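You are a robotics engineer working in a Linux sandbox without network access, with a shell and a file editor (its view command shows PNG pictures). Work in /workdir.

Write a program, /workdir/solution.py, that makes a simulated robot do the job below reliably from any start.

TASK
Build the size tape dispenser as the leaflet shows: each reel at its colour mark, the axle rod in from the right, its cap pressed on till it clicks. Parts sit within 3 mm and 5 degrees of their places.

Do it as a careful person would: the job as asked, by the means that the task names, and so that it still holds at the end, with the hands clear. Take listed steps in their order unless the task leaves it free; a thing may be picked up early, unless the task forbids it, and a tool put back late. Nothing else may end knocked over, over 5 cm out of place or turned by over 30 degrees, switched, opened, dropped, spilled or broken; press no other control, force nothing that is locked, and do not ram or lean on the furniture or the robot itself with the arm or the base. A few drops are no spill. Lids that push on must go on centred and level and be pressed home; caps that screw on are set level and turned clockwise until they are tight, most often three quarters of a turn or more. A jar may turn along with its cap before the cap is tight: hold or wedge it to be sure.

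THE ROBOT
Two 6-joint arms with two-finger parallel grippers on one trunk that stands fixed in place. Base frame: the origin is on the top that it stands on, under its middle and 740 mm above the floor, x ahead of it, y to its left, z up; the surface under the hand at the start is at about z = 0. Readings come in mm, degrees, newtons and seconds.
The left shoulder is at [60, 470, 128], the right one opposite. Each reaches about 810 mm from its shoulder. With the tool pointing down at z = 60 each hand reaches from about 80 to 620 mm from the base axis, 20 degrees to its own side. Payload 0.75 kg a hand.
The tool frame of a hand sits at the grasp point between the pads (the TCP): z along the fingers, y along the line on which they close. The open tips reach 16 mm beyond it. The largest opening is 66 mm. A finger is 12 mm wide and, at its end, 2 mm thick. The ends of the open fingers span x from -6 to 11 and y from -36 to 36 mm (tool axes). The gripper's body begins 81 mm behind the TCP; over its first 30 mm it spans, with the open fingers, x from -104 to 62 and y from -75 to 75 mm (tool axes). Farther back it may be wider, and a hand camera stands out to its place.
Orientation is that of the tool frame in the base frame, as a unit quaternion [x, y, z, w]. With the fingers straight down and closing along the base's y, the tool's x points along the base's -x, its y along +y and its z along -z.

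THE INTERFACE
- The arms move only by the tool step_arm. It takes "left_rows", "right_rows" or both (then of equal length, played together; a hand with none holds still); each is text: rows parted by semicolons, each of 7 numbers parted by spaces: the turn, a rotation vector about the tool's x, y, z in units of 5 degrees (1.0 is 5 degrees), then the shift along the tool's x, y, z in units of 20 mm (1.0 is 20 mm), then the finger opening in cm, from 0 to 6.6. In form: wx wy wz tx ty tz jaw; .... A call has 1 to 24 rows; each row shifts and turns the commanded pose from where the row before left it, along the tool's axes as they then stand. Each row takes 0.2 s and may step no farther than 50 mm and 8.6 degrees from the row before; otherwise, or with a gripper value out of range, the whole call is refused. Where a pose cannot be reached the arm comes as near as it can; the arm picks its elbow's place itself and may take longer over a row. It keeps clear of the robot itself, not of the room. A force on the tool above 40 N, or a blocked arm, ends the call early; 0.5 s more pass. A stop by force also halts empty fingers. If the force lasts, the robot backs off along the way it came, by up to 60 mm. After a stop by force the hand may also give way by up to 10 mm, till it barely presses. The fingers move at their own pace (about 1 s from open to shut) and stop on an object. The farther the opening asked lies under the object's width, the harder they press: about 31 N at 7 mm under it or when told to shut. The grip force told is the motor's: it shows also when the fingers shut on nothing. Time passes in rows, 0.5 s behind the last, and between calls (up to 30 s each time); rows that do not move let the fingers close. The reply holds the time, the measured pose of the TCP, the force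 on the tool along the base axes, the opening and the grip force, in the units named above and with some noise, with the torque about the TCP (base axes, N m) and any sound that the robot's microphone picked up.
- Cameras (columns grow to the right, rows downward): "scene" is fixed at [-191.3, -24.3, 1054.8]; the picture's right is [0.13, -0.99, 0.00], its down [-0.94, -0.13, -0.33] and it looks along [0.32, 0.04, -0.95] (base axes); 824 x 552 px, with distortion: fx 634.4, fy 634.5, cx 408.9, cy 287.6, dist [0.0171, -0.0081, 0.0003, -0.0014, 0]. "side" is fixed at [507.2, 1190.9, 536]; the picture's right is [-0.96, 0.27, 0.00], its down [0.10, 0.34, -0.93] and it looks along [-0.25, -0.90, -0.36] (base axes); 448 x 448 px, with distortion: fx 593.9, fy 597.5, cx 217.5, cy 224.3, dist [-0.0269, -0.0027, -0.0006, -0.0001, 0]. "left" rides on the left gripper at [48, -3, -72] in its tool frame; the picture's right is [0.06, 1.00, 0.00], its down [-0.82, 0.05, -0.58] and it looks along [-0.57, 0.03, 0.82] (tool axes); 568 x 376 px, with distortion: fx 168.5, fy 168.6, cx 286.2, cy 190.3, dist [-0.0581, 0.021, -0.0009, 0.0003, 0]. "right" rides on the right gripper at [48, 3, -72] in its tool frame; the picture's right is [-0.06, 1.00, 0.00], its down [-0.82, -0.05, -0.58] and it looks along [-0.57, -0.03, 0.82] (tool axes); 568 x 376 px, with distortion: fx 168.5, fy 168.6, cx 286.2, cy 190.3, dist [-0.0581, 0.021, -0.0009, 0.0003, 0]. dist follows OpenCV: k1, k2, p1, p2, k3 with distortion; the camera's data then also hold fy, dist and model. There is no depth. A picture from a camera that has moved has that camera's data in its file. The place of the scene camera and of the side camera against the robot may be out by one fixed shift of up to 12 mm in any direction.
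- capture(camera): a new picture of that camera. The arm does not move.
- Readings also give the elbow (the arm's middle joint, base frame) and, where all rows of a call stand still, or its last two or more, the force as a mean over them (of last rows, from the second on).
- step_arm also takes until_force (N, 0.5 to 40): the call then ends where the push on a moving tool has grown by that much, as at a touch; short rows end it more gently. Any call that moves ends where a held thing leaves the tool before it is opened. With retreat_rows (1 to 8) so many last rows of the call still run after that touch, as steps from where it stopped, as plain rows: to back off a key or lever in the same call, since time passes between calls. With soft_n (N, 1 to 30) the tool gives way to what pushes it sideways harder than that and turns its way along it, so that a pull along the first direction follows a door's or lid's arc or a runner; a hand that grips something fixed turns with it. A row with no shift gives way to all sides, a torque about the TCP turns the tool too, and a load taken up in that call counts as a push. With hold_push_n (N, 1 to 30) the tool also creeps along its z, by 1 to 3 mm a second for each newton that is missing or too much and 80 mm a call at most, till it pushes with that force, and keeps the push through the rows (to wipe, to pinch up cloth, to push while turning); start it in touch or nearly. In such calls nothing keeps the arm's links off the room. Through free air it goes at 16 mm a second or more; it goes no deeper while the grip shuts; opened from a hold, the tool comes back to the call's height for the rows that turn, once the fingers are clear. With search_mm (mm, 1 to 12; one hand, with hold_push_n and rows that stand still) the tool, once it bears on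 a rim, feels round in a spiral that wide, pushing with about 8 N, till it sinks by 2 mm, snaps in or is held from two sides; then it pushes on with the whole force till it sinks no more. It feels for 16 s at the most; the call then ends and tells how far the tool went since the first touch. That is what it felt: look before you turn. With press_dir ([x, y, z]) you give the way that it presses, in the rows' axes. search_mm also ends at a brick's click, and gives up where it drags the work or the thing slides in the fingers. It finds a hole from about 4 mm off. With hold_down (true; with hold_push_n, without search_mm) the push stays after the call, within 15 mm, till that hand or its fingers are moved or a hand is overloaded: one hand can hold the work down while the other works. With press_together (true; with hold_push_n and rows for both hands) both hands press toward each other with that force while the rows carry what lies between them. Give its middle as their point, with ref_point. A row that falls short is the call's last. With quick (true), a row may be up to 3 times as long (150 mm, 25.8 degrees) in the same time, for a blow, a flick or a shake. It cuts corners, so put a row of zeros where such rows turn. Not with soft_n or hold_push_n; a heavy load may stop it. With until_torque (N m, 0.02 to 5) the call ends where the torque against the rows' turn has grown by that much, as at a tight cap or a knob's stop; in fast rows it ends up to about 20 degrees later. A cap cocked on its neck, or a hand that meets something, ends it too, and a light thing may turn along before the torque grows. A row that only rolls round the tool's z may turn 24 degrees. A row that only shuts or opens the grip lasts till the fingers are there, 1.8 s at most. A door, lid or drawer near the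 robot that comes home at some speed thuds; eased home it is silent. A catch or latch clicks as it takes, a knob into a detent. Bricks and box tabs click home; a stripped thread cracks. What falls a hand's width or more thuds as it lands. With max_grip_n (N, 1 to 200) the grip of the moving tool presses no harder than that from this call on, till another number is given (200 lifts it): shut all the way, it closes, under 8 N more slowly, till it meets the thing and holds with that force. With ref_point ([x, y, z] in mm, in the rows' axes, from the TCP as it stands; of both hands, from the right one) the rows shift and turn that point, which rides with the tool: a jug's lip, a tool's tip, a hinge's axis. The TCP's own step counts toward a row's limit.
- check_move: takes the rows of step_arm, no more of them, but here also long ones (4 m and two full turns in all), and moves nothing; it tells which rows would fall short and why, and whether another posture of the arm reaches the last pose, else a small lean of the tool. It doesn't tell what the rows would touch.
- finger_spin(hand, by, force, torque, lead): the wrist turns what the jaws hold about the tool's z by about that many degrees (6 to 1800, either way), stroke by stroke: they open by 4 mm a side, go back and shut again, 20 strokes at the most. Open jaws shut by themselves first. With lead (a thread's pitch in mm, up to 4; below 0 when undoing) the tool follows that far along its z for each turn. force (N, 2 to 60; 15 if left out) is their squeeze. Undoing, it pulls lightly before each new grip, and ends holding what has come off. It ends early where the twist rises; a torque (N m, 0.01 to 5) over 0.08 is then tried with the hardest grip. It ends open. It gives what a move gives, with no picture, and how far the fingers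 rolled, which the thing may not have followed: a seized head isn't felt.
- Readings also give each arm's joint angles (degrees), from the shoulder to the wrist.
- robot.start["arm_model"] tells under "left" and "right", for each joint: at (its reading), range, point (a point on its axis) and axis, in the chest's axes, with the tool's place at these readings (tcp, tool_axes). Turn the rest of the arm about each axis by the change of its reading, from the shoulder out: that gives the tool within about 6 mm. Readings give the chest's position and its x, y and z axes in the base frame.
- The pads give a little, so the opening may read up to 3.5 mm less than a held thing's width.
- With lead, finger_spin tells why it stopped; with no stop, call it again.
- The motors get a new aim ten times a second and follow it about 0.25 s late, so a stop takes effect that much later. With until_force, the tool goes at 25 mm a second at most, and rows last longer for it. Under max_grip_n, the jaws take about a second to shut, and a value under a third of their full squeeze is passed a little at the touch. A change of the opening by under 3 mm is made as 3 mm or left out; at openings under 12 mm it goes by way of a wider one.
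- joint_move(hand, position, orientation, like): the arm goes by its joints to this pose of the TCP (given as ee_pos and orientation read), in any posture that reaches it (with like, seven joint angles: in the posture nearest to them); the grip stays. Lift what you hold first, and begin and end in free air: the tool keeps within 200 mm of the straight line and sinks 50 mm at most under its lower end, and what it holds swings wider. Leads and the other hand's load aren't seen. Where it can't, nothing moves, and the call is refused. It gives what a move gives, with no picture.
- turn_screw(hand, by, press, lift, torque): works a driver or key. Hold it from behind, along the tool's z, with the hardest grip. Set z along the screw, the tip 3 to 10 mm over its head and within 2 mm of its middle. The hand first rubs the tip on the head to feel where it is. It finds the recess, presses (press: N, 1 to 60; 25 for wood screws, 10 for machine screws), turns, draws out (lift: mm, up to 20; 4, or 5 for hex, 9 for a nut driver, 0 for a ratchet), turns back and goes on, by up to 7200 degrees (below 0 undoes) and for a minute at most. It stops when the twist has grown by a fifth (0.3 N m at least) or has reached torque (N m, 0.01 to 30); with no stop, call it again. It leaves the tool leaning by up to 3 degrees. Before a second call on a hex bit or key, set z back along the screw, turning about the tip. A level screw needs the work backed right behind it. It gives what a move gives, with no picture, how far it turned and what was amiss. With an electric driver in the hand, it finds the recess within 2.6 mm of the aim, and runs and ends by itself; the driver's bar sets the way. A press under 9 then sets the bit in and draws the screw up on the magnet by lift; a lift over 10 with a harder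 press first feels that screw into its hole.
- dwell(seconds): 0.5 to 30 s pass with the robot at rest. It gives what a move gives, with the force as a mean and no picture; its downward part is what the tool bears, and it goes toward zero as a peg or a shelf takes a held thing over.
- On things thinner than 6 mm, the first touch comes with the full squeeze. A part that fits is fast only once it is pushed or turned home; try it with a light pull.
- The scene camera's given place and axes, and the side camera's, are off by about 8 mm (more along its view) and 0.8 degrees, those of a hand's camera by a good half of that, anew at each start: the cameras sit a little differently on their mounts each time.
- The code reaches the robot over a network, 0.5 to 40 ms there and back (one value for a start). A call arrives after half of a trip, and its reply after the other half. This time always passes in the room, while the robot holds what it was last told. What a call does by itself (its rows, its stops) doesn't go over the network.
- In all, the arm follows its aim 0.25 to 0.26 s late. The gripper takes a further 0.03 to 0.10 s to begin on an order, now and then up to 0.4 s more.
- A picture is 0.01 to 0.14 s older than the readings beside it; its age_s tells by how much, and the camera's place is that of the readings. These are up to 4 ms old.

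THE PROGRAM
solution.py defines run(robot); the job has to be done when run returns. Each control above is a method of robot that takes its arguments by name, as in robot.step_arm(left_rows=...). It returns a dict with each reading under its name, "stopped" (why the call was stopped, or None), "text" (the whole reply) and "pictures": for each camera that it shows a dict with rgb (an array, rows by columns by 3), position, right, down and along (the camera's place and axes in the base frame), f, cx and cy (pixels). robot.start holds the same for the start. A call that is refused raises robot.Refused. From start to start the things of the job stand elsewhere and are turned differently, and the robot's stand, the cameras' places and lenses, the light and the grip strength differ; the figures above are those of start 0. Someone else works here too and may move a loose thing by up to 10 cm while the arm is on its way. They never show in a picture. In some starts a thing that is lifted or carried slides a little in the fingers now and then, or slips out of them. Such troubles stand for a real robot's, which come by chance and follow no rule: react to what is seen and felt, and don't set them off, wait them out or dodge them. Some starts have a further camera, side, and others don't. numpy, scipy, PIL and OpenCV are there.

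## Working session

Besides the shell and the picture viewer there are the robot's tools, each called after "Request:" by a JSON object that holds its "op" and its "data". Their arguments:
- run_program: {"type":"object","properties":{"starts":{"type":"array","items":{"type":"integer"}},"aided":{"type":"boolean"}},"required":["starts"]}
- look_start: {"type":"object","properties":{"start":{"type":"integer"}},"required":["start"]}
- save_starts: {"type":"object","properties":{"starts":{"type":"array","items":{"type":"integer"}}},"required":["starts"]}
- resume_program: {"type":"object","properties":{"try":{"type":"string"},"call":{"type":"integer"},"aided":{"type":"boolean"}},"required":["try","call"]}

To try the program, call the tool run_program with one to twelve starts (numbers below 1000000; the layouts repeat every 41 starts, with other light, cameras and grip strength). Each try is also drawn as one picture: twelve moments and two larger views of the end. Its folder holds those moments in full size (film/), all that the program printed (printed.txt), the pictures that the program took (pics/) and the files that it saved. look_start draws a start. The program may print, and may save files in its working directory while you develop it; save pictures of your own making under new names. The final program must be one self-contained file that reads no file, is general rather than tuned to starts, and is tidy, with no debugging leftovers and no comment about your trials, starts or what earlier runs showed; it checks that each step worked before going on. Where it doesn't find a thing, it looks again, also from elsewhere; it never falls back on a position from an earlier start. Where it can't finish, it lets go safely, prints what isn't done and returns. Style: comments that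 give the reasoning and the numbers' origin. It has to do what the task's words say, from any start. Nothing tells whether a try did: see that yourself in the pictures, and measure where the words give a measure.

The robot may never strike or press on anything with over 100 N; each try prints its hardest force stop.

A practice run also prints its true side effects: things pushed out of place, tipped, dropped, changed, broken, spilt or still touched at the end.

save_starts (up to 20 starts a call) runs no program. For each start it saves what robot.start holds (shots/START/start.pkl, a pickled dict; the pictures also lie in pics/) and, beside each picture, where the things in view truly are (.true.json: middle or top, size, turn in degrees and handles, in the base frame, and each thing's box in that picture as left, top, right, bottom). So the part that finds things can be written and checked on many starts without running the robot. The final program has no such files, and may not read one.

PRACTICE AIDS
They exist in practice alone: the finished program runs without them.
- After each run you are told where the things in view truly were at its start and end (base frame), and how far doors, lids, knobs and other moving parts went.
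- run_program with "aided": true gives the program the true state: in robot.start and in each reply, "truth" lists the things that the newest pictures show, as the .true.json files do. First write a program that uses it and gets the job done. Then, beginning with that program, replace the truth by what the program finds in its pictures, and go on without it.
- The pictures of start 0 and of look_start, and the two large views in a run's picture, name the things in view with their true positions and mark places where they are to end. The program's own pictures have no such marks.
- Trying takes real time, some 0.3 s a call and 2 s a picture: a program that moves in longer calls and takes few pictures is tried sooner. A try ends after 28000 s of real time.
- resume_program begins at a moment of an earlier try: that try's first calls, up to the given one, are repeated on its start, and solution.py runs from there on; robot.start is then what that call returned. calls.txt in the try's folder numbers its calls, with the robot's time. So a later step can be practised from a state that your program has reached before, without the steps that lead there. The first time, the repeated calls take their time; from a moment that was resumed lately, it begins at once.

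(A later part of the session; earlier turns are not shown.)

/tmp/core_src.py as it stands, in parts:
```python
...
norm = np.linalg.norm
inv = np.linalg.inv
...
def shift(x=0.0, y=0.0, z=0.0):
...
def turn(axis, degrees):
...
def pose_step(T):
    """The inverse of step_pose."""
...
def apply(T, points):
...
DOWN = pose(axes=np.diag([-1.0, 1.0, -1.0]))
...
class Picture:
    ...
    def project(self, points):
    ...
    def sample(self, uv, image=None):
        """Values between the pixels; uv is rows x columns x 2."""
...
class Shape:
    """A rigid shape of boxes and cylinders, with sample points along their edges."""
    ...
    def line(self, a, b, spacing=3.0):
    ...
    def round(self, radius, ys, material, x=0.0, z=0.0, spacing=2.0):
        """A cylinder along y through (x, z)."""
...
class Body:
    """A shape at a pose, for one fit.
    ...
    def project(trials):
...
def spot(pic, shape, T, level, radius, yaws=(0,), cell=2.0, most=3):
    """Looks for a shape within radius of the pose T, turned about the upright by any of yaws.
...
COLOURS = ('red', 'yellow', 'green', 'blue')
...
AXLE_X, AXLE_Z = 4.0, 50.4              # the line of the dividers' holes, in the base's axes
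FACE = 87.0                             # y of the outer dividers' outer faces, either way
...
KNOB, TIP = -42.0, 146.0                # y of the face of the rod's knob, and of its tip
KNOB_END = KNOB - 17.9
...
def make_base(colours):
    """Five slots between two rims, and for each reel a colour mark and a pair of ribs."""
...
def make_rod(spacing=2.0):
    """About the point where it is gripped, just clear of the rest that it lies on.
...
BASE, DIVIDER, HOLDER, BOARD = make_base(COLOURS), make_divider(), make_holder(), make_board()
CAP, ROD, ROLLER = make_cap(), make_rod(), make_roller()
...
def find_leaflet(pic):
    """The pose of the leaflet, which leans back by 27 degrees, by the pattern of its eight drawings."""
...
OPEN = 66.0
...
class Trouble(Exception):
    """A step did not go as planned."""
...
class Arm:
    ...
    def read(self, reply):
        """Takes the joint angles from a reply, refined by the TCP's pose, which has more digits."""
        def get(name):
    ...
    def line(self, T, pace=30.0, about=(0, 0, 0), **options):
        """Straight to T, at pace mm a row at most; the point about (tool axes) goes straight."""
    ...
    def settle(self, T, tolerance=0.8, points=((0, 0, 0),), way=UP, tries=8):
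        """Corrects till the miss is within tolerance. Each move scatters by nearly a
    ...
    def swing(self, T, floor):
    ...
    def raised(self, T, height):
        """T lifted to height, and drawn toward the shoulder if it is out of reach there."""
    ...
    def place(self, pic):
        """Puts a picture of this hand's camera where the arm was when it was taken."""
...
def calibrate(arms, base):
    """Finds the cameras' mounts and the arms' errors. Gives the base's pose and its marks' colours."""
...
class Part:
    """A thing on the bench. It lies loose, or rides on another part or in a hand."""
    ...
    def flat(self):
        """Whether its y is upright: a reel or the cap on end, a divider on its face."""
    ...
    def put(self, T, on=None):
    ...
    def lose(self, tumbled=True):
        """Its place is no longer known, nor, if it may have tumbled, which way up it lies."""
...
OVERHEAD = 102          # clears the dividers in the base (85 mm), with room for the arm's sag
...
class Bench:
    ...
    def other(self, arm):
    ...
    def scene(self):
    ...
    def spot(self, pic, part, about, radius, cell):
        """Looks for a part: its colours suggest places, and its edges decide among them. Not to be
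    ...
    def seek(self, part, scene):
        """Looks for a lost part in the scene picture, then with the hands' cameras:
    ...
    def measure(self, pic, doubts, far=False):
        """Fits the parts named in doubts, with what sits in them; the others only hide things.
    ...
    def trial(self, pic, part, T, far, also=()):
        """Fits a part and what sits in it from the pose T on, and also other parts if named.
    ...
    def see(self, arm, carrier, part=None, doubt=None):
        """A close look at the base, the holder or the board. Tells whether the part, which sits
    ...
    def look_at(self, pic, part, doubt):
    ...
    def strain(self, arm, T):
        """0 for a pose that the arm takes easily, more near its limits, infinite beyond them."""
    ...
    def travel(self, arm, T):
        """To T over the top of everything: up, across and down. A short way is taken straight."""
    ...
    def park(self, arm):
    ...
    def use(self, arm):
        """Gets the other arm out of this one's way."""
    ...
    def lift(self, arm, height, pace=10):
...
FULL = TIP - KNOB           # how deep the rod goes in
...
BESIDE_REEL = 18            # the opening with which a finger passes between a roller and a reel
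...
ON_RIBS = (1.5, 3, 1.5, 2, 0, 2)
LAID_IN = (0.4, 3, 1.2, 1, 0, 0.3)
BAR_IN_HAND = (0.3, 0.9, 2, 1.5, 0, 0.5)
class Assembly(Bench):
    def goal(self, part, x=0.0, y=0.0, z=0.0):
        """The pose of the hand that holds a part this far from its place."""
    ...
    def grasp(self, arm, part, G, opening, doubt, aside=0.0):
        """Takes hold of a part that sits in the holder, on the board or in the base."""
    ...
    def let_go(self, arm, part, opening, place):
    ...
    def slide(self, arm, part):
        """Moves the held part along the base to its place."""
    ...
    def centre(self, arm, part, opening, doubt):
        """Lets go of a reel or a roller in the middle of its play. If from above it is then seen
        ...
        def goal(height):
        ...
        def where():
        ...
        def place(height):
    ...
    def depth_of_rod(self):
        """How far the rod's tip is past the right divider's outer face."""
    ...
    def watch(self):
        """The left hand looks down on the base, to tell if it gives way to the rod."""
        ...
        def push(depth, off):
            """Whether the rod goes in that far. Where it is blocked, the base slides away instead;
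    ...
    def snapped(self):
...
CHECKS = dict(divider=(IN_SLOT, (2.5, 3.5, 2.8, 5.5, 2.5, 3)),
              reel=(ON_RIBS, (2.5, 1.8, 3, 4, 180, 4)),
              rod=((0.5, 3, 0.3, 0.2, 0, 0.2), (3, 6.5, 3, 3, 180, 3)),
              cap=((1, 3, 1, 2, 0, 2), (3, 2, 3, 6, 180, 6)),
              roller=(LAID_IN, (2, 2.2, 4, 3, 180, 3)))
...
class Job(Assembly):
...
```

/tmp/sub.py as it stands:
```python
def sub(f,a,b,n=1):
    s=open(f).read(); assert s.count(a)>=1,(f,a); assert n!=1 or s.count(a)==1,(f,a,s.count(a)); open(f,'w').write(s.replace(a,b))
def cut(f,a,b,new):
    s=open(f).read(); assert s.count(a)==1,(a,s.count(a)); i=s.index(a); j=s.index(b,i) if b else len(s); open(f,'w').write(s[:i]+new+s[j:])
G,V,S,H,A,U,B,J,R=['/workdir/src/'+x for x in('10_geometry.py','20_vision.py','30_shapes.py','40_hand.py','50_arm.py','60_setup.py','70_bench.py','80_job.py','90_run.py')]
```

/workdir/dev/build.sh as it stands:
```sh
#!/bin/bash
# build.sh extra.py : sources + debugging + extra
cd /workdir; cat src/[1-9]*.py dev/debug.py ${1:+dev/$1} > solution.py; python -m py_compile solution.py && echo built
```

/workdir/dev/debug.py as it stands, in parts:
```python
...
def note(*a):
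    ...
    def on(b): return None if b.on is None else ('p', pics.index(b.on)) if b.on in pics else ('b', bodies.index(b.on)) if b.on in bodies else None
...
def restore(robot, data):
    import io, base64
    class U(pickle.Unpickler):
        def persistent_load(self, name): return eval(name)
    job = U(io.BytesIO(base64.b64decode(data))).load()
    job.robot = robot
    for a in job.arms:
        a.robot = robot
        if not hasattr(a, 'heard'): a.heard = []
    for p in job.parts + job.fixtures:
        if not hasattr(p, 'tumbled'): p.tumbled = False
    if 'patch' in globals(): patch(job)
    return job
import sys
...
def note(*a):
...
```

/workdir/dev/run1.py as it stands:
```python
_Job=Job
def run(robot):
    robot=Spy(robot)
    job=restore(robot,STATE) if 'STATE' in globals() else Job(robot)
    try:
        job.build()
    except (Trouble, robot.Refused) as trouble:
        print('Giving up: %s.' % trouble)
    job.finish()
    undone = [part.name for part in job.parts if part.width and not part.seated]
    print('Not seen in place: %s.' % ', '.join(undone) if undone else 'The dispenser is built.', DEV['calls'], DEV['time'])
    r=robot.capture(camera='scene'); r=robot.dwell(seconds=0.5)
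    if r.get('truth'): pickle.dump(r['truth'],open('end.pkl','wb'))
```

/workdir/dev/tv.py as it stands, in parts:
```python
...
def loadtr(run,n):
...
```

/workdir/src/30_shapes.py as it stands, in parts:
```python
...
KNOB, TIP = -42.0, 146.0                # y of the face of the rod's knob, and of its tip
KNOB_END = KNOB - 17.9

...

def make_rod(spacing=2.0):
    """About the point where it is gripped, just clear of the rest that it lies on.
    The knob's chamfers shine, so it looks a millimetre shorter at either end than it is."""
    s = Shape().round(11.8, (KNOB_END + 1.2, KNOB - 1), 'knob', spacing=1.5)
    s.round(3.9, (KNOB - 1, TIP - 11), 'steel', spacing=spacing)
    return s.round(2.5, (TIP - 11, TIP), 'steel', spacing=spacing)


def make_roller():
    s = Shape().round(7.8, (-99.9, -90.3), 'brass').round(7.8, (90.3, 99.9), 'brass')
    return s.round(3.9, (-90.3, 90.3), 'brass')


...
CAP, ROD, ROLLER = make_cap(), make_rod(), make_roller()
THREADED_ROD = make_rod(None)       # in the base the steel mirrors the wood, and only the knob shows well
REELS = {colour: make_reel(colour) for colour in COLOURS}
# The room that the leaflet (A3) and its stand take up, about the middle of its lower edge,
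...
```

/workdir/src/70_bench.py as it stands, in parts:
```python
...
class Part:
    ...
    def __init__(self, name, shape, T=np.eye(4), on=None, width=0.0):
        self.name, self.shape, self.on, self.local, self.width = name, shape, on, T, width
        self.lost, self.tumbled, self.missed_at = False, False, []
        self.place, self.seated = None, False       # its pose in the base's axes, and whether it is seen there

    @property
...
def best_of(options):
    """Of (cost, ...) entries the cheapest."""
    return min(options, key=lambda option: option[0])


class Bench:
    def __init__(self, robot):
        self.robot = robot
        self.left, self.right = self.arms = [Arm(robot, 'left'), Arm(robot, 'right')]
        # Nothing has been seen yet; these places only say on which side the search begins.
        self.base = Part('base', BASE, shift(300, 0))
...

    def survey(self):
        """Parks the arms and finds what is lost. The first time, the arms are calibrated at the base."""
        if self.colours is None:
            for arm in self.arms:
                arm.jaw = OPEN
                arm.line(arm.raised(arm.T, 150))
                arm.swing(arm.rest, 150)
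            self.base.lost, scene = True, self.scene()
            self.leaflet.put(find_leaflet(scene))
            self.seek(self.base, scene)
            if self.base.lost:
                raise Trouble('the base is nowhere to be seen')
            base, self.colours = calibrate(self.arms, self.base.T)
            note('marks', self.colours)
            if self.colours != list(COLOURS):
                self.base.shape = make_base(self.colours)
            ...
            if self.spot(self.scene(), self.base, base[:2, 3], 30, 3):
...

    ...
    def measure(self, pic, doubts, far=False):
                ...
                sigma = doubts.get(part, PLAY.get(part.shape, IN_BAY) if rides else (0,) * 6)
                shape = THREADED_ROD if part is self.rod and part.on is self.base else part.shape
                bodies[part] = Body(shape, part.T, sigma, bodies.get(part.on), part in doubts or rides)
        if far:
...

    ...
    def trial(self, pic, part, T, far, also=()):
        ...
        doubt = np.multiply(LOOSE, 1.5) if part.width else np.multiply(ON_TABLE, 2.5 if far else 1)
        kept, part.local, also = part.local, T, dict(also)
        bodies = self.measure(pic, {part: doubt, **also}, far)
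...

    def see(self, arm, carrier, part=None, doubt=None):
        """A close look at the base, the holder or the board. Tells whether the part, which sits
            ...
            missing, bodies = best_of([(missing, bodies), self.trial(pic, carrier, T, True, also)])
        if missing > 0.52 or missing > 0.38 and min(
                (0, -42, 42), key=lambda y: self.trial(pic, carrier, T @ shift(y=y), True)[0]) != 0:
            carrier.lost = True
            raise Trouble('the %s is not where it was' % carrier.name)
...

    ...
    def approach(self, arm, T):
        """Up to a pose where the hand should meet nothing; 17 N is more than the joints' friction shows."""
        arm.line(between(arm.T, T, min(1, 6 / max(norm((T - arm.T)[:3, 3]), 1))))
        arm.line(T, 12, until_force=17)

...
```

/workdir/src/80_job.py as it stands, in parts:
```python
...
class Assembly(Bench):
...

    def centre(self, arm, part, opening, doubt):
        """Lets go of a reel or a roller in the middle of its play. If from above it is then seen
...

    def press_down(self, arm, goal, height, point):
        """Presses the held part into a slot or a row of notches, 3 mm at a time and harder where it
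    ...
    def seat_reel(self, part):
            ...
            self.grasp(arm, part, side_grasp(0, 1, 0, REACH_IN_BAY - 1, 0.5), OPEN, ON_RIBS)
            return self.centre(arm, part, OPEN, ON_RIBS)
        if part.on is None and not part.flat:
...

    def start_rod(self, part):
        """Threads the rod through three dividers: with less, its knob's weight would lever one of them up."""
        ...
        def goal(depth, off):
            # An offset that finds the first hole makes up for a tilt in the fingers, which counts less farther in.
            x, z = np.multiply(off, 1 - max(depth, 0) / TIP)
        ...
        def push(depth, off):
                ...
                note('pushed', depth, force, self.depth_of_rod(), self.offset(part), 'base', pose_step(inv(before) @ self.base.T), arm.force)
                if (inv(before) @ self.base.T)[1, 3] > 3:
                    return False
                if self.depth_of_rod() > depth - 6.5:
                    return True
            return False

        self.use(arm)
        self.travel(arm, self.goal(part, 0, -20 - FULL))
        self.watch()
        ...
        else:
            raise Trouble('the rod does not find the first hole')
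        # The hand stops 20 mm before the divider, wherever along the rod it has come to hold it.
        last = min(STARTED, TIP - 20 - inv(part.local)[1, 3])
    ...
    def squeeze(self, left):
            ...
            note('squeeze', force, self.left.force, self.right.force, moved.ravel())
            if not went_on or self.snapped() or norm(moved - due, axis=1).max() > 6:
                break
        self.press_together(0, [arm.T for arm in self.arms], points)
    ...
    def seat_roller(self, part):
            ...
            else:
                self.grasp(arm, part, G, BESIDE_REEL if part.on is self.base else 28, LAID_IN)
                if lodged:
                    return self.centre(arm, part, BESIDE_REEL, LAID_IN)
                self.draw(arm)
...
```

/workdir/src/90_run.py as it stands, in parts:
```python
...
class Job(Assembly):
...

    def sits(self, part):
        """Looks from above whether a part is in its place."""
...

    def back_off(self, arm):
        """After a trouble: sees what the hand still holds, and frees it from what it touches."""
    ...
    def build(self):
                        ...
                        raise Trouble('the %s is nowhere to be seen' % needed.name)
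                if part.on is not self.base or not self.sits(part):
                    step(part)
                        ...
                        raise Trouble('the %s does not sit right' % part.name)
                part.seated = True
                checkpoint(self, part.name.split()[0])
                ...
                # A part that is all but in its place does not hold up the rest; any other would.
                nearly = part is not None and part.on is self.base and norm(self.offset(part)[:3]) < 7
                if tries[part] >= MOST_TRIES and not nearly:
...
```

View /workdir/v/a.png

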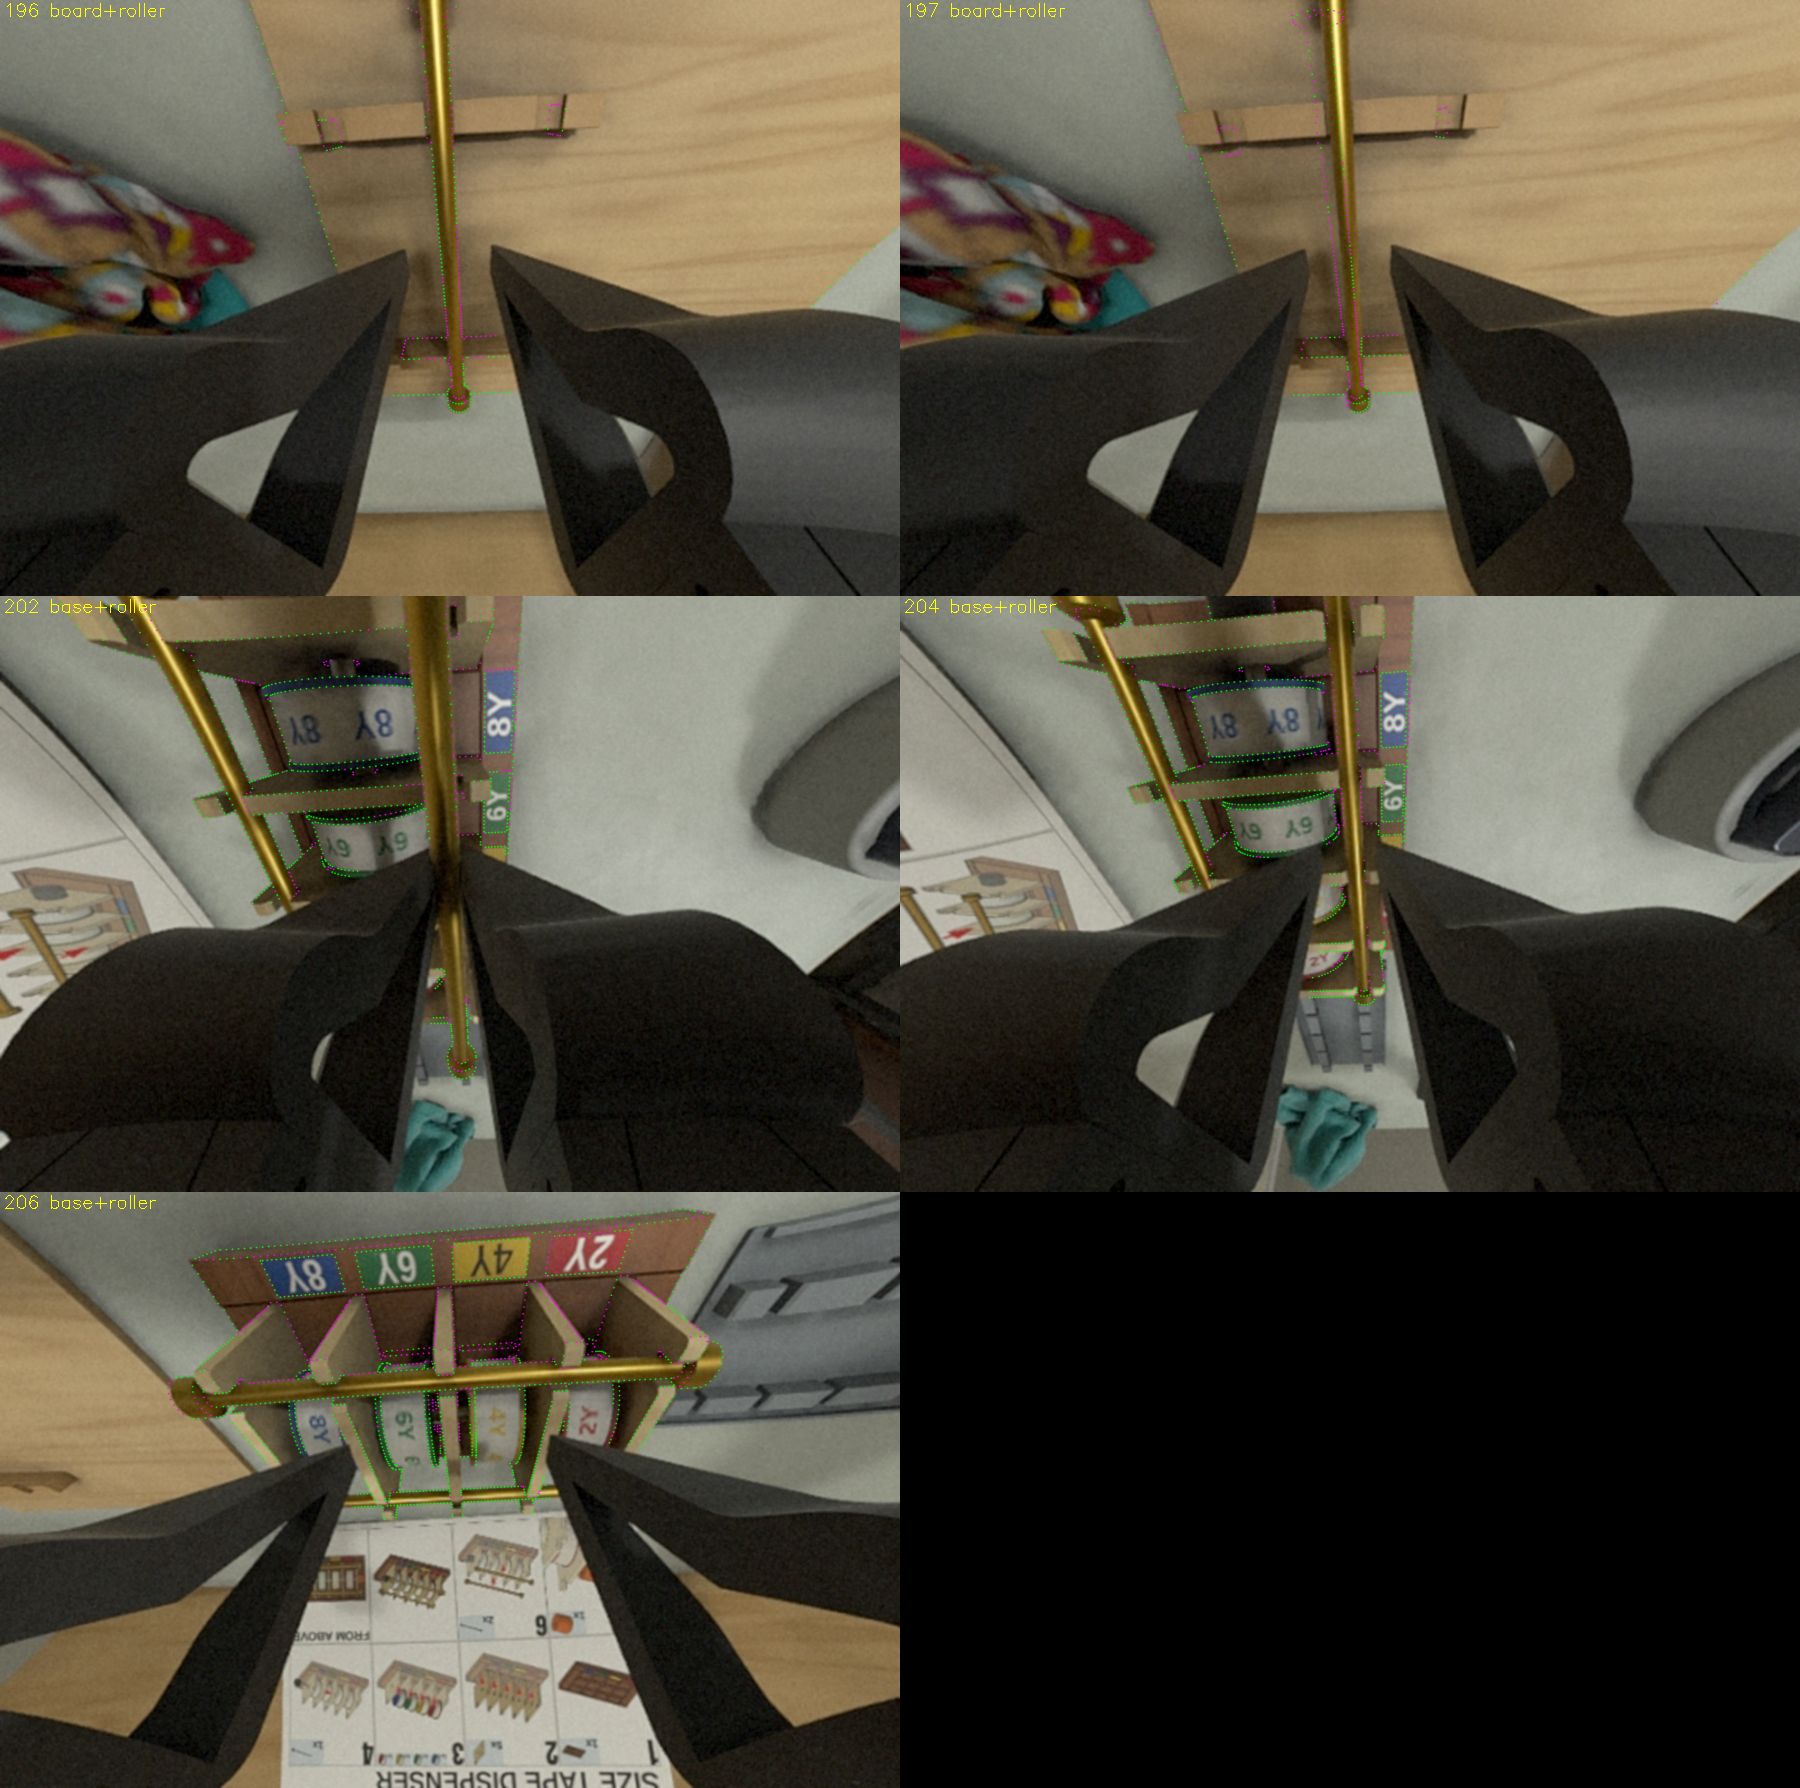

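```bash
cd /workdir; cp -r src /tmp/src_032; cat > /tmp/e.py <<'E'
exec(open('/tmp/sub.py').read())
# --- shapes
sub(S,"KNOB_END = KNOB - 17.9","KNOB_END = KNOB - 18.1")
cut(S,"def make_rod(","def make_roller",'''def make_rod(steel=2.0, chamfers=1.0):
    """About the point where it is gripped, just clear of the rest that it lies on.
    Without a spacing of their samples, the steel's or the chamfers' edges are not looked for."""
    s = Shape().round(11.85, (KNOB_END + 1.2, KNOB - 1.2), 'knob', spacing=1.2)
    if chamfers:
        s.round(10.65, (KNOB_END, KNOB), 'knob', spacing=chamfers)
    s.round(3.9, (KNOB - 1.2, TIP - 11), 'steel', spacing=steel)
    return s.round(2.5, (TIP - 11, TIP), 'steel', spacing=steel)


''')
sub(S,"THREADED_ROD = make_rod(None)       # in the base the steel mirrors the wood, and only the knob shows well\n",
"""# From near by, the steel mirrors what is about it and only the knob shows well; from above, its chamfers shine.
HELD_ROD, THREADED_ROD = make_rod(None), make_rod(None, None)
""")
# --- bench
sub(B,"""                shape = THREADED_ROD if part is self.rod and part.on is self.base else part.shape
""","""                looks = {self.base: THREADED_ROD, self.right: HELD_ROD} if part is self.rod else {}
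""")
sub(B,"bodies[part] = Body(shape, part.T,","bodies[part] = Body(looks.get(part.on, part.shape), part.T,")
sub(B,"""        self.place, self.seated = None, False       # its pose in the base's axes, and whether it is seen there
""","""        # Its due pose in the base's axes, and whether it was last seen there or at least near there.
        self.place, self.seated, self.near = None, False, False
""")
sub(B,'''    return min(options, key=lambda option: option[0])
''','''    return min(options, key=lambda option: option[0])


def unfound(bodies, part, but=None):
    """The share of edges in view that a fit has not found, of a part and of what sits in it."""
    own = [body for other, body in bodies.items() if part in (other, other.on) and other is not but]
    return 1 - sum(body.match * body.seen for body in own) / (sum(body.seen for body in own) + 10)
''')
cut(B,"        kept, part.local, also = part.local, T, dict(also)","    def see(",'''        kept, part.local = part.local, T
        bodies = self.measure(pic, {part: doubt, **dict(also)}, far)
        part.local = kept
        return unfound(bodies, part), bodies

''')
sub(B,"""        if missing > 0.52 or missing > 0.38 and min(
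                (0, -42, 42), key=lambda y: self.trial(pic, carrier, T @ shift(y=y), True)[0]) != 0:
""","""        if unfound(bodies, carrier, part) > 0.52 or missing > 0.38 and any(
                self.trial(pic, carrier, T @ shift(y=y), True, also)[0] < missing for y in (-42, 42)):
""")
cut(B,"    def survey(self):","        for arm in self.arms:\n            self.park(arm)",'''    def set_up(self):
        """Finds the base, calibrates the arms at it and reads its colour marks."""
        for arm in self.arms:
            arm.jaw, arm.errors = OPEN, np.zeros(9)
            arm.line(arm.raised(arm.T, 150))
            arm.swing(arm.rest, 150)
        self.base.lost, scene = True, self.scene()
        self.leaflet.put(find_leaflet(scene))
        self.seek(self.base, scene)
        if self.base.lost:
            raise Trouble('the base is nowhere to be seen')
        before = self.base.T
        base, colours = calibrate(self.arms, before)
        note('marks', colours)
        if self.spot(self.scene(), self.base, before[:2, 3], 130, 3.5):
            # Had it been moved between one arm's views and the other's, that would pass for an arm's error.
            if norm(pose_step(inv(before) @ self.base.T) * [1, 1, 1, 2, 2, 2]) > 3:
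                raise Trouble('the base was moved while the arms were calibrated')
            # The hands now know its place better than the scene camera, whose own is corrected by it.
            self.scene_error = shift(*(base - self.base.T)[:2, 3])
            self.leaflet.put(self.scene_error @ self.leaflet.T)
        self.base.put(base)
        self.colours = colours
        if colours != list(COLOURS):
            self.base.shape = make_base(colours)

    def survey(self):
        """Parks the arms and finds what is lost."""
        if self.colours is None:
            self.set_up()
''')
sub(B,"17 N is more than","20 N is more than"); sub(B,"until_force=17","until_force=20")
# --- job
cut(J,"    def centre(self","    def press_down",'''    def centre(self, arm, part, opening):
        """Lets go of a reel or a roller in the middle of its play."""
        for _ in range(2):
            if abs(self.offset(part)[1]) > 0.7:
                self.slide(arm, part)
        note('centred', self.offset(part))
        self.let_go(arm, part, opening, shift(y=self.offset(part)[1]) @ part.place)
        self.lift(arm, 40)

''')
sub(J,"self.centre(arm, part, OPEN, ON_RIBS)","self.centre(arm, part, OPEN)",2)
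sub(J,"self.centre(arm, part, BESIDE_REEL, LAID_IN)","self.centre(arm, part, BESIDE_REEL)",2)
sub(J,"""                self.grasp(arm, part, G, BESIDE_REEL if part.on is self.base else 28, LAID_IN)
""","""                # A roller in the base has just been checked, from where both its collars show.
                self.grasp(arm, part, G, *((BESIDE_REEL, (0,) * 6) if part.on is self.base else (28, LAID_IN)))
""")
sub(J,'''    def start_rod(self, part):''','''    def sight_hole(self, arm, part):
        """Between its fingers the hand sees the rod's tip, which tells how the rod is tilted, and
        beside it the first hole. Gives how far the hole lies (x, z) from where it was thought."""
        pic = arm.picture()
        self.look_at(pic, part, BAR_IN_HAND)
        x, z = np.meshgrid(np.arange(-15, 15.1, 0.5), np.arange(-32, 32.1, 0.5))

        def find(T, tint, blur, pattern, reach):
            """Where in the plane y = 0 of T a tint best follows a pattern of weights at heights."""
            rgb = pic.sample(pic.project(apply(T, np.stack([x, 0 * x, z], -1))), pic.rgb.astype(np.float32))
            level = cv2.GaussianBlur(rgb @ np.float32(tint), (0, 0), 2 * blur) / np.median(rgb[..., 0])
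            score = sum(weight * np.roll(level, -2 * height, 0) for height, weight in pattern)
            k = np.where((np.abs(x) <= reach[0]) & (np.abs(z) <= reach[1]), score, 0).argmax()
            note('  sighted', x.flat[k], z.flat[k], score.flat[k])
            return np.array([x.flat[k], z.flat[k]]) * (score.flat[k] > 0.12)

        # The steel is greyer than the plywood behind it, up to the top of its tip.
        tip = find(part.T @ shift(0, TIP, 1.5), (-0.6, 0, 1), 1, ((-5, 0.5), (-2, 0.5), (2, -0.5), (5, -0.5)), (3, 24))
        dx, dz = np.degrees(tip / (TIP - KNOB))
        part.put(part.T @ shift(y=KNOB) @ turn('x', dz) @ turn('z', -dx) @ shift(y=-KNOB), arm)
        # The hole is a dark spot at the bottom of its countersink.
        hole = self.base.T @ shift(AXLE_X, 1.8 - FACE, AXLE_Z)
        return find(hole, (0.5, 0.5, 0), 2, ((-8, 0.5), (0, -1), (8, 0.5)), (5, 8))

    def swung(self, arm, part):
        """Whether the rod has swung in the fingers, as it does where its tip rides up a divider."""
        body = self.measure(arm.picture(), {part: (0.3, 2, 0.3, 3, 0, 0.3)}, far=True)[part]
        note('swung', body.match, pose_step(inv(part.T) @ body.T))
        return body.match > 0.5 and abs(pose_step(inv(part.T) @ body.T)[3]) > 4.5

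    def start_rod(self, part):''')
sub(J,"# An offset that finds the first hole makes up for a tilt in the fingers, which counts less farther in.","# An offset that finds the first hole makes up for a tilt of the hand, which counts less farther in.")
sub(J,"""                if (inv(before) @ self.base.T)[1, 3] > 3:
                    return False
                if self.depth_of_rod() > depth - 6.5:
                    return True
""","""                if (inv(before) @ self.base.T)[1, 3] > 3:
                    return False
                if self.depth_of_rod() > depth - 6.5:
                    return not self.swung(arm, part)
""")
cut(J,"        self.travel(arm, self.goal(part, 0, -20 - FULL))","        else:\n            raise Trouble('the rod does not find","""        self.travel(arm, goal(-22, (-8, 0)))
        self.watch()
        # The countersink takes the tip from 3.5 mm off. Rather too low than too high: a divider
        # lifts a low rod into line, but a high rod lifts the divider.
        for nudge in ((0, 0), (0, 0), (0, -2), (0, 2), (2.5, 0), (-2.5, 0), (0, -5), (0, 5)):
            # Held 8 mm aside, the rod leaves the hole in view.
            arm.settle(goal(-14, (-8, 0)), 1.5, [apply(part.local, (0, TIP, 0))])
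            off = self.sight_hole(arm, part) + nudge
            arm.settle(goal(-6, off), 0.9, [apply(part.local, (0, TIP, 0))], self.base.T[:3, 1])
            if push(14, off) and push(30, off):
                break
            arm.line(goal(-14, off), 8)
""")
sub(J,"""            if not went_on or self.snapped() or norm(moved - due, axis=1).max() > 6:
""","""            # A hand that slips off, or that meets nothing, goes farther than the arms' own give allows.
            if not went_on or self.snapped() or norm(moved - due, axis=1).max() > 6 or norm(due) > 9 + force / 4:
""")
# --- run
cut(R,"    def sits(self","    def back_off",'''    def inspect(self, part, kind):
        """Looks at a part in the base from above, and if it is not seen, from up to two other places."""
        x, y = part.place[:2, 3]
        # A divider and the two ends are seen from the side; a reel's faces show best edge on.
        sides = dict(divider=(y + 45, y - 45), reel=(y,), rod=(-FACE - 35,), cap=(FACE + 35,), roller=(0,))[kind]
        views = [(self.strain(arm, T) + norm((T - arm.T)[:3, 3]) / 100 + ((lean - 18) / 35) ** 2, arm, T)
                 for arm in self.arms for y in sides for lean in (0, 18, 36)
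                 for T in [self.base.T @ shift(x + 8, y, OVERHEAD + 20) @ turn('y', -lean) @ DOWN]]
        for cost, arm, T in sorted(views, key=lambda view: view[0])[:3]:
            if cost < np.inf:
                self.use(arm)
                arm.jaw = OPEN
                self.travel(arm, T)
                if self.see(arm, self.base, part, CHECKS[kind][0]):
                    return True
        return False

    def sits(self, part, spare=0.0):
        """Whether a part is seen in its place, with some millimetres to spare along the base."""
        kind = part.name.split()[-1]
        seen = self.inspect(part, kind)
        offset = self.offset(part)
        note('check', part.name, seen, offset)
        part.near = seen and norm(offset[:3]) < 7
        if not seen and part is self.rod:
            # Any other part is taken hold of next, which tells whether it is there.
            part.lose()
            raise Trouble('the rod is not in its holes')
        if not seen or (np.abs(offset) + [0, spare, 0, 0, 0, 0] > CHECKS[kind][1]).any():
            return False
        part.put(self.base.T @ shift(y=offset[1] * (kind != 'divider')) @ part.place, self.base)
        return True

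    def seat(self, part, step):
        """Does a step, and again while the part is only a little off: the arm scatters by a millimetre."""
        if part.on is self.base and self.sits(part):
            return
        for spare in (0.5, 0.5, 0.3, 0.0):
            step(part)
            if part is self.cap:
                # The rod can drag a reel along, and the rollers will shut the reels in.
                for reel in self.reels.values():
                    reel.seated = False
            if self.sits(part, spare):
                return
            if not part.near:
                break
        raise Trouble('the %s does not sit right' % part.name)

''')
cut(R,"                if part.on is not self.base or not self.sits(part):","                part.seated = True","                self.seat(part, step)\n")
sub(R,"nearly = part is not None and part.on is self.base and norm(self.offset(part)[:3]) < 7","nearly = part is not None and part.on is self.base and part.near")
sub('/workdir/dev/debug.py',"        if not hasattr(p, 'tumbled'): p.tumbled = False\n","        if not hasattr(p, 'tumbled'): p.tumbled = False\n        if not hasattr(p, 'near'): p.near = False\n")
E
python /tmp/e.py; dev/build.sh run1.py; cat dev/resume.sh; cd dev; cat > /tmp/z.py <<'E'
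import sys,re,os; sys.path.insert(0,'/workdir/dev')
from tv import *
cases=[('029_start41',101),('029_start45',103),('029_start46',105),('029_start48',109),('029_start51',100),('029_start54',176),('029_start55',92),('030_start52',143),('030_start53',135),('032_start44',139),('032_start48',137),('032_start48',141),('032_start49',140),('032_start56',126),('032_start57',138),('032_start58',127),('032_start58',131),('032_start59',131),('032_start59',132),('032_start59',136),('032_start59',140)]
import core
log=[]
core.note=lambda *a: log.append(a); core.trace=lambda *a:None
for c in cases:
    pics,bodies,d=loadtr(*c); p=pics[0]
    B=[x for x in bodies if x.used][0]
    class Arm_: 
        T=np.eye(4)
        def picture(self): return p
    j=Job.__new__(Job); j.right=Arm_(); j.rod=Part('rod',ROD,B.T,j.right,8); j.base=Part('base',BASE); j.parts=[j.rod]
    log.clear(); j.sight_hole(j.right,j.rod)
    t=[e for e in d['truth'] if 'rod' in e['name']][0]
    print(c,[l for l in log if 'sighted' in l[0]][0][1:],[l[2] for l in log if l[0]=='fit'],'tilt %.1f true %d'%(np.degrees(np.arcsin(j.rod.T[2,1])),90-t['tilt']))
E
python /tmp/z.py | sed 's/np.float[0-9]*//g'
```

```text
built
#!/bin/bash
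# resume.sh extra.py checkpoint.pkl
cd /workdir; dev/build.sh $1; echo "STATE = '$(base64 -w0 $2)'" >> solution.py; echo "DEV['calls'] = $((10#$(basename $2 | cut -d_ -f2)))" >> solution.py
('029_start41', 101) ((-0.5), (4.0), (0.3462475)) [(0.89)] tilt 1.3 true 0
('029_start45', 103) ((-0.5), (3.5), (0.18747136)) [(0.97)] tilt 0.9 true 0
('029_start46', 105) ((-1.5), (0.0), (0.14763105)) [(0.98)] tilt -0.0 true 0
('029_start48', 109) ((-1.5), (-2.0), (0.14707288)) [(0.92)] tilt -1.1 true -1
('029_start51', 100) ((-1.5), (2.0), (0.18742621)) [(0.96)] tilt 0.6 true 0
('029_start54', 176) ((-2.0), (0.0), (0.2216469)) [(0.77)] tilt 0.4 true 0
('029_start55', 92) ((-0.5), (3.0), (0.30963925)) [(0.96)] tilt 1.8 true 1
('030_start52', 143) ((-0.5), (2.5), (0.28870767)) [(1.0)] tilt 1.6 true 1
('030_start53', 135) ((-1.5), (0.0), (0.21823916)) [(0.95)] tilt -0.2 true 0
('032_start44', 139) ((0.0), (4.0), (0.22577888)) [(0.98)] tilt 1.7 true 0
('032_start48', 137) ((-0.5), (2.5), (0.2775211)) [(1.0)] tilt 1.0 true 0
('032_start48', 141) ((-0.5), (1.5), (0.30602318)) [(1.0)] tilt 0.5 true 0
('032_start49', 140) ((-1.5), (0.5), (0.29295233)) [(0.96)] tilt 0.5 true 0
('032_start56', 126) ((0.5), (1.0), (0.24313582)) [(0.93)] tilt 0.8 true 0
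('032_start57', 138) ((-2.5), (0.5), (0.19920576)) [(1.0)] tilt 0.2 true 1
('032_start58', 127) ((0.5), (6.5), (0.22323278)) [(1.0)] tilt 1.1 true 0
('032_start58', 131) ((-2.5), (6.0), (0.29121232)) [(0.95)] tilt 1.9 true 2
('032_start59', 131) ((-0.5), (4.0), (0.14539695)) [(0.99)] tilt 1.6 true 0
('032_start59', 132) ((3.0), (15.5), (0.16834211)) [(0.79)] tilt -0.5 true 0
('032_start59', 136) ((3.0), (24.0), (0.22694945)) [(0.66)] tilt 8.9 true 10
('032_start59', 140) ((-3.0), (24.0), (0.3741905)) [(0.9)] tilt 20.0 true 13
```

```bash
cd /workdir; cat dev/run2.py | head -20; cat > dev/run3.py <<'E'
_steps=Job.steps
Job.steps=lambda self:[s for s in _steps(self) if s[0] is not self.cap and s[0] not in self.rollers]
E
cat dev/run1.py >> dev/run3.py; ls runs/032_start59/cp_0[45]* runs/032_start58/cp_0[45]* runs/032_start48/cp_0[56]*; dev/resume.sh run3.py runs/032_start59/cp_0535_blue.pkl
```

```text
class Done(Exception): pass
def run(robot):
    robot=Spy(robot)
    job=restore(robot,STATE) if 'STATE' in globals() else Job(robot)
    def stop(part): raise Done()
    job.__class__.seat_reel=lambda self,part: stop(part)
    try:
        job.build()
    except (Trouble, robot.Refused) as trouble:
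        print('Giving up: %s.' % trouble)
    except Done: pass
    print(DEV['calls'], DEV['time'])
runs/032_start48/cp_0534_green.pkl
runs/032_start48/cp_0600_blue.pkl
runs/032_start48/cp_0690_rod.pkl
runs/032_start58/cp_0465_green.pkl
runs/032_start58/cp_0524_blue.pkl
runs/032_start59/cp_0406_yellow.pkl
runs/032_start59/cp_0470_green.pkl
runs/032_start59/cp_0535_blue.pkl
built
```

Request:
{"op": "resume_program", "data": {"try": "032_start59", "call": 535, "aided": true}}

```text
start 59: the program ran to its end; ended at 901 s after 98 calls; force stops 0; side effects: none; picture: runs/033_start59/film.png
truly, at the start (base frame, mm): tape dispenser base middle [280.0, 73.0, 14.0], turned -95.0 degrees; plywood divider middle [289.0, 419.0, 43.0], turned -105.0 degrees; plywood divider middle [278.0, 379.0, 43.0], turned -105.0 degrees; plywood divider middle [267.0, 338.0, 43.0], turned -105.0 degrees; plywood divider middle [256.0, 297.0, 43.0], turned -105.0 degrees; plywood divider middle [245.0, 257.0, 43.0], turned -105.0 degrees; size tape reel middle [309.0, -230.0, 20.0], turned -90.0 degrees; size tape reel middle [219.0, -106.0, 19.0], turned 112.0 degrees; size tape reel middle [343.0, -106.0, 19.0], turned -158.0 degrees; size tape reel middle [225.0, -230.0, 20.0], turned 30.0 degrees; axle rod middle [297.0, -365.0, 26.0], turned -90.0 degrees; guide roller middle [297.0, -289.0, 26.0], turned -90.0 degrees; guide roller middle [297.0, -327.0, 26.0], turned -90.0 degrees; end cap middle [522.0, -226.0, 10.0], turned 22.0 degrees; tape dispenser leaflet middle [542.0, 23.0, 133.0], turned -90.0 degrees; reel board middle [297.0, -250.0, 13.0], turned -90.0 degrees
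truly, at the end (base frame, mm): tape dispenser base middle [280.0, 73.0, 14.0], turned -95.0 degrees; plywood divider middle [291.0, 157.0, 48.0], turned -95.0 degrees; plywood divider middle [287.0, 115.0, 48.0], turned -95.0 degrees; plywood divider middle [283.0, 73.0, 48.0], turned -95.0 degrees; plywood divider middle [281.0, 31.0, 48.0], turned -95.0 degrees; plywood divider middle [278.0, -11.0, 48.0], turned -95.0 degrees; size tape reel middle [290.0, 136.0, 50.0], turned 175.0 degrees; size tape reel middle [286.0, 94.0, 49.0], turned -5.0 degrees; size tape reel middle [283.0, 51.0, 50.0], turned 175.0 degrees; size tape reel middle [279.0, 9.0, 49.0], turned 175.0 degrees; axle rod middle [284.0, 69.0, 49.0], turned -4.0 degrees; guide roller middle [297.0, -289.0, 26.0], turned -90.0 degrees; guide roller middle [297.0, -327.0, 26.0], turned -90.0 degrees; end cap middle [522.0, -226.0, 10.0], turned 22.0 degrees; hemmed pair of shorts middle [281.0, -526.0, 32.0], its own corners (two of the hem, then the upper outer ends) [[267.0, -507.0, 1.0], [269.0, -589.0, 1.0], [333.0, -585.0, 3.0], [334.0, -465.0, 2.0]], the middle of its top edge [344.0, -523.0, 2.0], 16% lying open; teal t-shirt middle [330.0, 634.0, 32.0], its own corners (two of the hem, then the upper outer ends) [[251.0, 630.0, 1.0], [323.0, 638.0, 1.0], [379.0, 536.0, 1.0], [275.0, 711.0, 1.0]], the middle of its top edge [414.0, 612.0, 5.0], 20% lying open
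Not seen in place: cap, roller, roller. 631 899.6
```

```bash
cd /workdir; ls; ls src dev; wc -l src/*; ls runs | tail -20; cat runs/033_start59/log.txt | tail -60
```

```text
__pycache__
dev
pics
runs
shots
solution.py
src
start0
v
dev:
arm1.py
build.sh
cal0.py
camposes.pkl
common.py
core.py
debug.py
exp1.py
exp10.py
exp2.py
exp3.py
exp4.py
exp5.py
exp6.py
exp7.py
exp8.py
exp9.py
fin.py
final.py
fing.pkl
fing1.py
fing2.py
fing3.py
fing4.py
hist.py
layouts.py
lib0.py
mont.py
moves.py
off.py
old_shapes.py
old_vision.py
resume.sh
run1.py
run2.py
run3.py
segs0.pkl
spots.py
spots2.py
spots3.py
stats.py
t.py
t2.py
t3.py
tune.py
tv.py

src:
10_geometry.py
20_vision.py
30_shapes.py
40_hand.py
50_arm.py
60_setup.py
70_bench.py
80_job.py
90_run.py
   131 src/10_geometry.py
   458 src/20_vision.py
   147 src/30_shapes.py
   100 src/40_hand.py
   217 src/50_arm.py
    71 src/60_setup.py
   451 src/70_bench.py
   557 src/80_job.py
   151 src/90_run.py
  2283 total
029_start48
029_start49
029_start51
029_start52
029_start53
029_start54
029_start55
030_start52
030_start53
031_start49
031_start54
032_start44
032_start48
032_start49
032_start51
032_start56
032_start57
032_start58
032_start59
033_start59
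[543 790s]   #1 board+rod BOA181/86 ROD216/78 ROL104/85 ROL107/64
[543 790s] fit rod 0.79 [ 0.14  0.18 -0.   -0.03  0.   -0.04]
[548 795s] took rod 5.40
[557 809s]   #2 base BAS219/77 DIV52/90 DIV175/81 red145/91
[560 812s]   #3 rod HEL89/97
[560 812s] fit rod 0.98 [ 0.08 -0.15  0.49 -0.05 -0.    0.22]
[560 812s]   sighted -1.50 -0.50 0.24
[560 812s]   sighted -0.50 0.50 0.58
[567 818s]   #4 base BAS212/76 DIV51/92 DIV174/85 red145/93
[567 818s] pushed 14 0 14.61 [  -0.08 -173.39    2.61    0.05   -0.     -0.09] base [-0.27  0.2   0.04  0.09  0.03  0.06] [-4.6 -6.9 -0.4]
[569 820s]   #5 rod HEL70/94
[569 820s] swung 0.94 [-0.05 -0.12 -0.05 -0.39 -0.    0.04]
[572 822s]   #6 base BAS208/75 DIV51/86 DIV179/83 red146/91
[572 822s] pushed 30 0 31.11 [  -0.51 -156.89    1.44    0.23   -0.     -0.17] base [ 0.48  0.03  0.16 -0.01  0.    0.1 ] [-3.9 -6.5 -0.8]
[574 825s]   #7 rod HEL70/94
[574 825s] swung 0.94 [-0.03 -0.04  0.02 -0.28 -0.    0.07]
[577 827s]   #8 base BAS203/77 DIV48/85 DIV173/83 red144/94
[577 827s] pushed 56 0 56.71 [  -0.01 -131.29    1.43    0.01    0.      0.09] base [-0.16  0.06 -0.23  0.1  -0.01 -0.05] [-4.4 -7.3 -1.1]
[579 830s]   #9 rod HEL70/87
[579 830s] swung 0.87 [ 0.1  -0.13  0.03 -0.63 -0.    0.04]
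[582 832s]   #10 base BAS212/78 DIV48/87 DIV177/84 red146/95
[582 832s] pushed 76 0 76.68 [   0.15 -111.32    0.47    0.18    0.      0.18] base [-0.08 -0.17  0.08 -0.11 -0.01 -0.05] [-5.2 -8.6 -1.2]
[584 835s]   #11 rod HEL67/94
[584 835s] swung 0.94 [ 0.08 -0.15  0.14 -0.62 -0.    0.07]
[587 837s]   #12 base BAS220/78 DIV46/86 DIV177/84 red145/93
[587 837s] pushed 98 0 98.08 [ -0.   -89.92   0.64   0.14   0.     0.07] base [-0.02  0.07  0.02 -0.02  0.02  0.01] [-3.7 -8.5 -1.2]
[589 840s]   #13 rod HEL74/90
[589 840s] swung 0.91 [ 0.05 -0.12  0.14 -0.68 -0.    0.09]
[592 842s]   #14 base BAS215/79 DIV46/84 DIV174/83 red145/90
[592 842s] pushed 121.92 0 122.31 [ -0.12 -65.69   0.26   0.04   0.     0.07] base [ 0.32  0.16 -0.17  0.04 -0.    0.03] [-4.4 -9.  -0.4]
[594 844s]   #15 rod HEL66/95
[594 844s] swung 0.95 [ 0.12 -0.17  0.11 -0.84 -0.   -0.02]
[603 854s]   #16 base BAS220/77 DIV73/79 DIV178/81 red152/90
[605 856s]   #17 base BAS102/72 DIV1/0 DIV3/66
[609 860s]   #18 base BAS222/77 DIV76/82 DIV174/82 red148/91
[609 860s] pushed 124 125.61 [-4.5 -6.6  0.9]
[612 864s]   #19 base BAS225/76 DIV81/85 DIV175/80 red151/92
[612 864s] pushed 140 138.62 [-4.  -6.9  0. ]
[615 868s]   #20 base BAS228/75 DIV1/0 DIV121/75 DIV174/83 red151/92
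[615 868s] pushed 160 158.34 [-3.  -7.5  0.4]
[618 871s]   #21 base BAS226/74 DIV123/74 DIV175/84 red150/92
[618 871s] pushed 180.00 178.61 [-3.7 -7.   0.9]
[621 875s]   #22 base BAS227/76 DIV120/80 DIV171/84 red150/94
[621 875s] pushed 189.00 187.06 [-4.2 -6.8  0.4]
[628 888s]   #23 base+rod BAS89/70 DIV143/82 DIV112/95 DIV109/93 DIV59/100 DIV30/100 red3/100 yel58/94 gre116/97 blu131/96 THR59/71
[628 888s] fit rod 0.71 [ 0.21 -0.66  0.03 -0.02 -0.    0.03]
[628 888s] check rod True [ 0.21 -1.6   0.03 -0.02 -0.    0.03]
[628 888s] checkpoint rod
```

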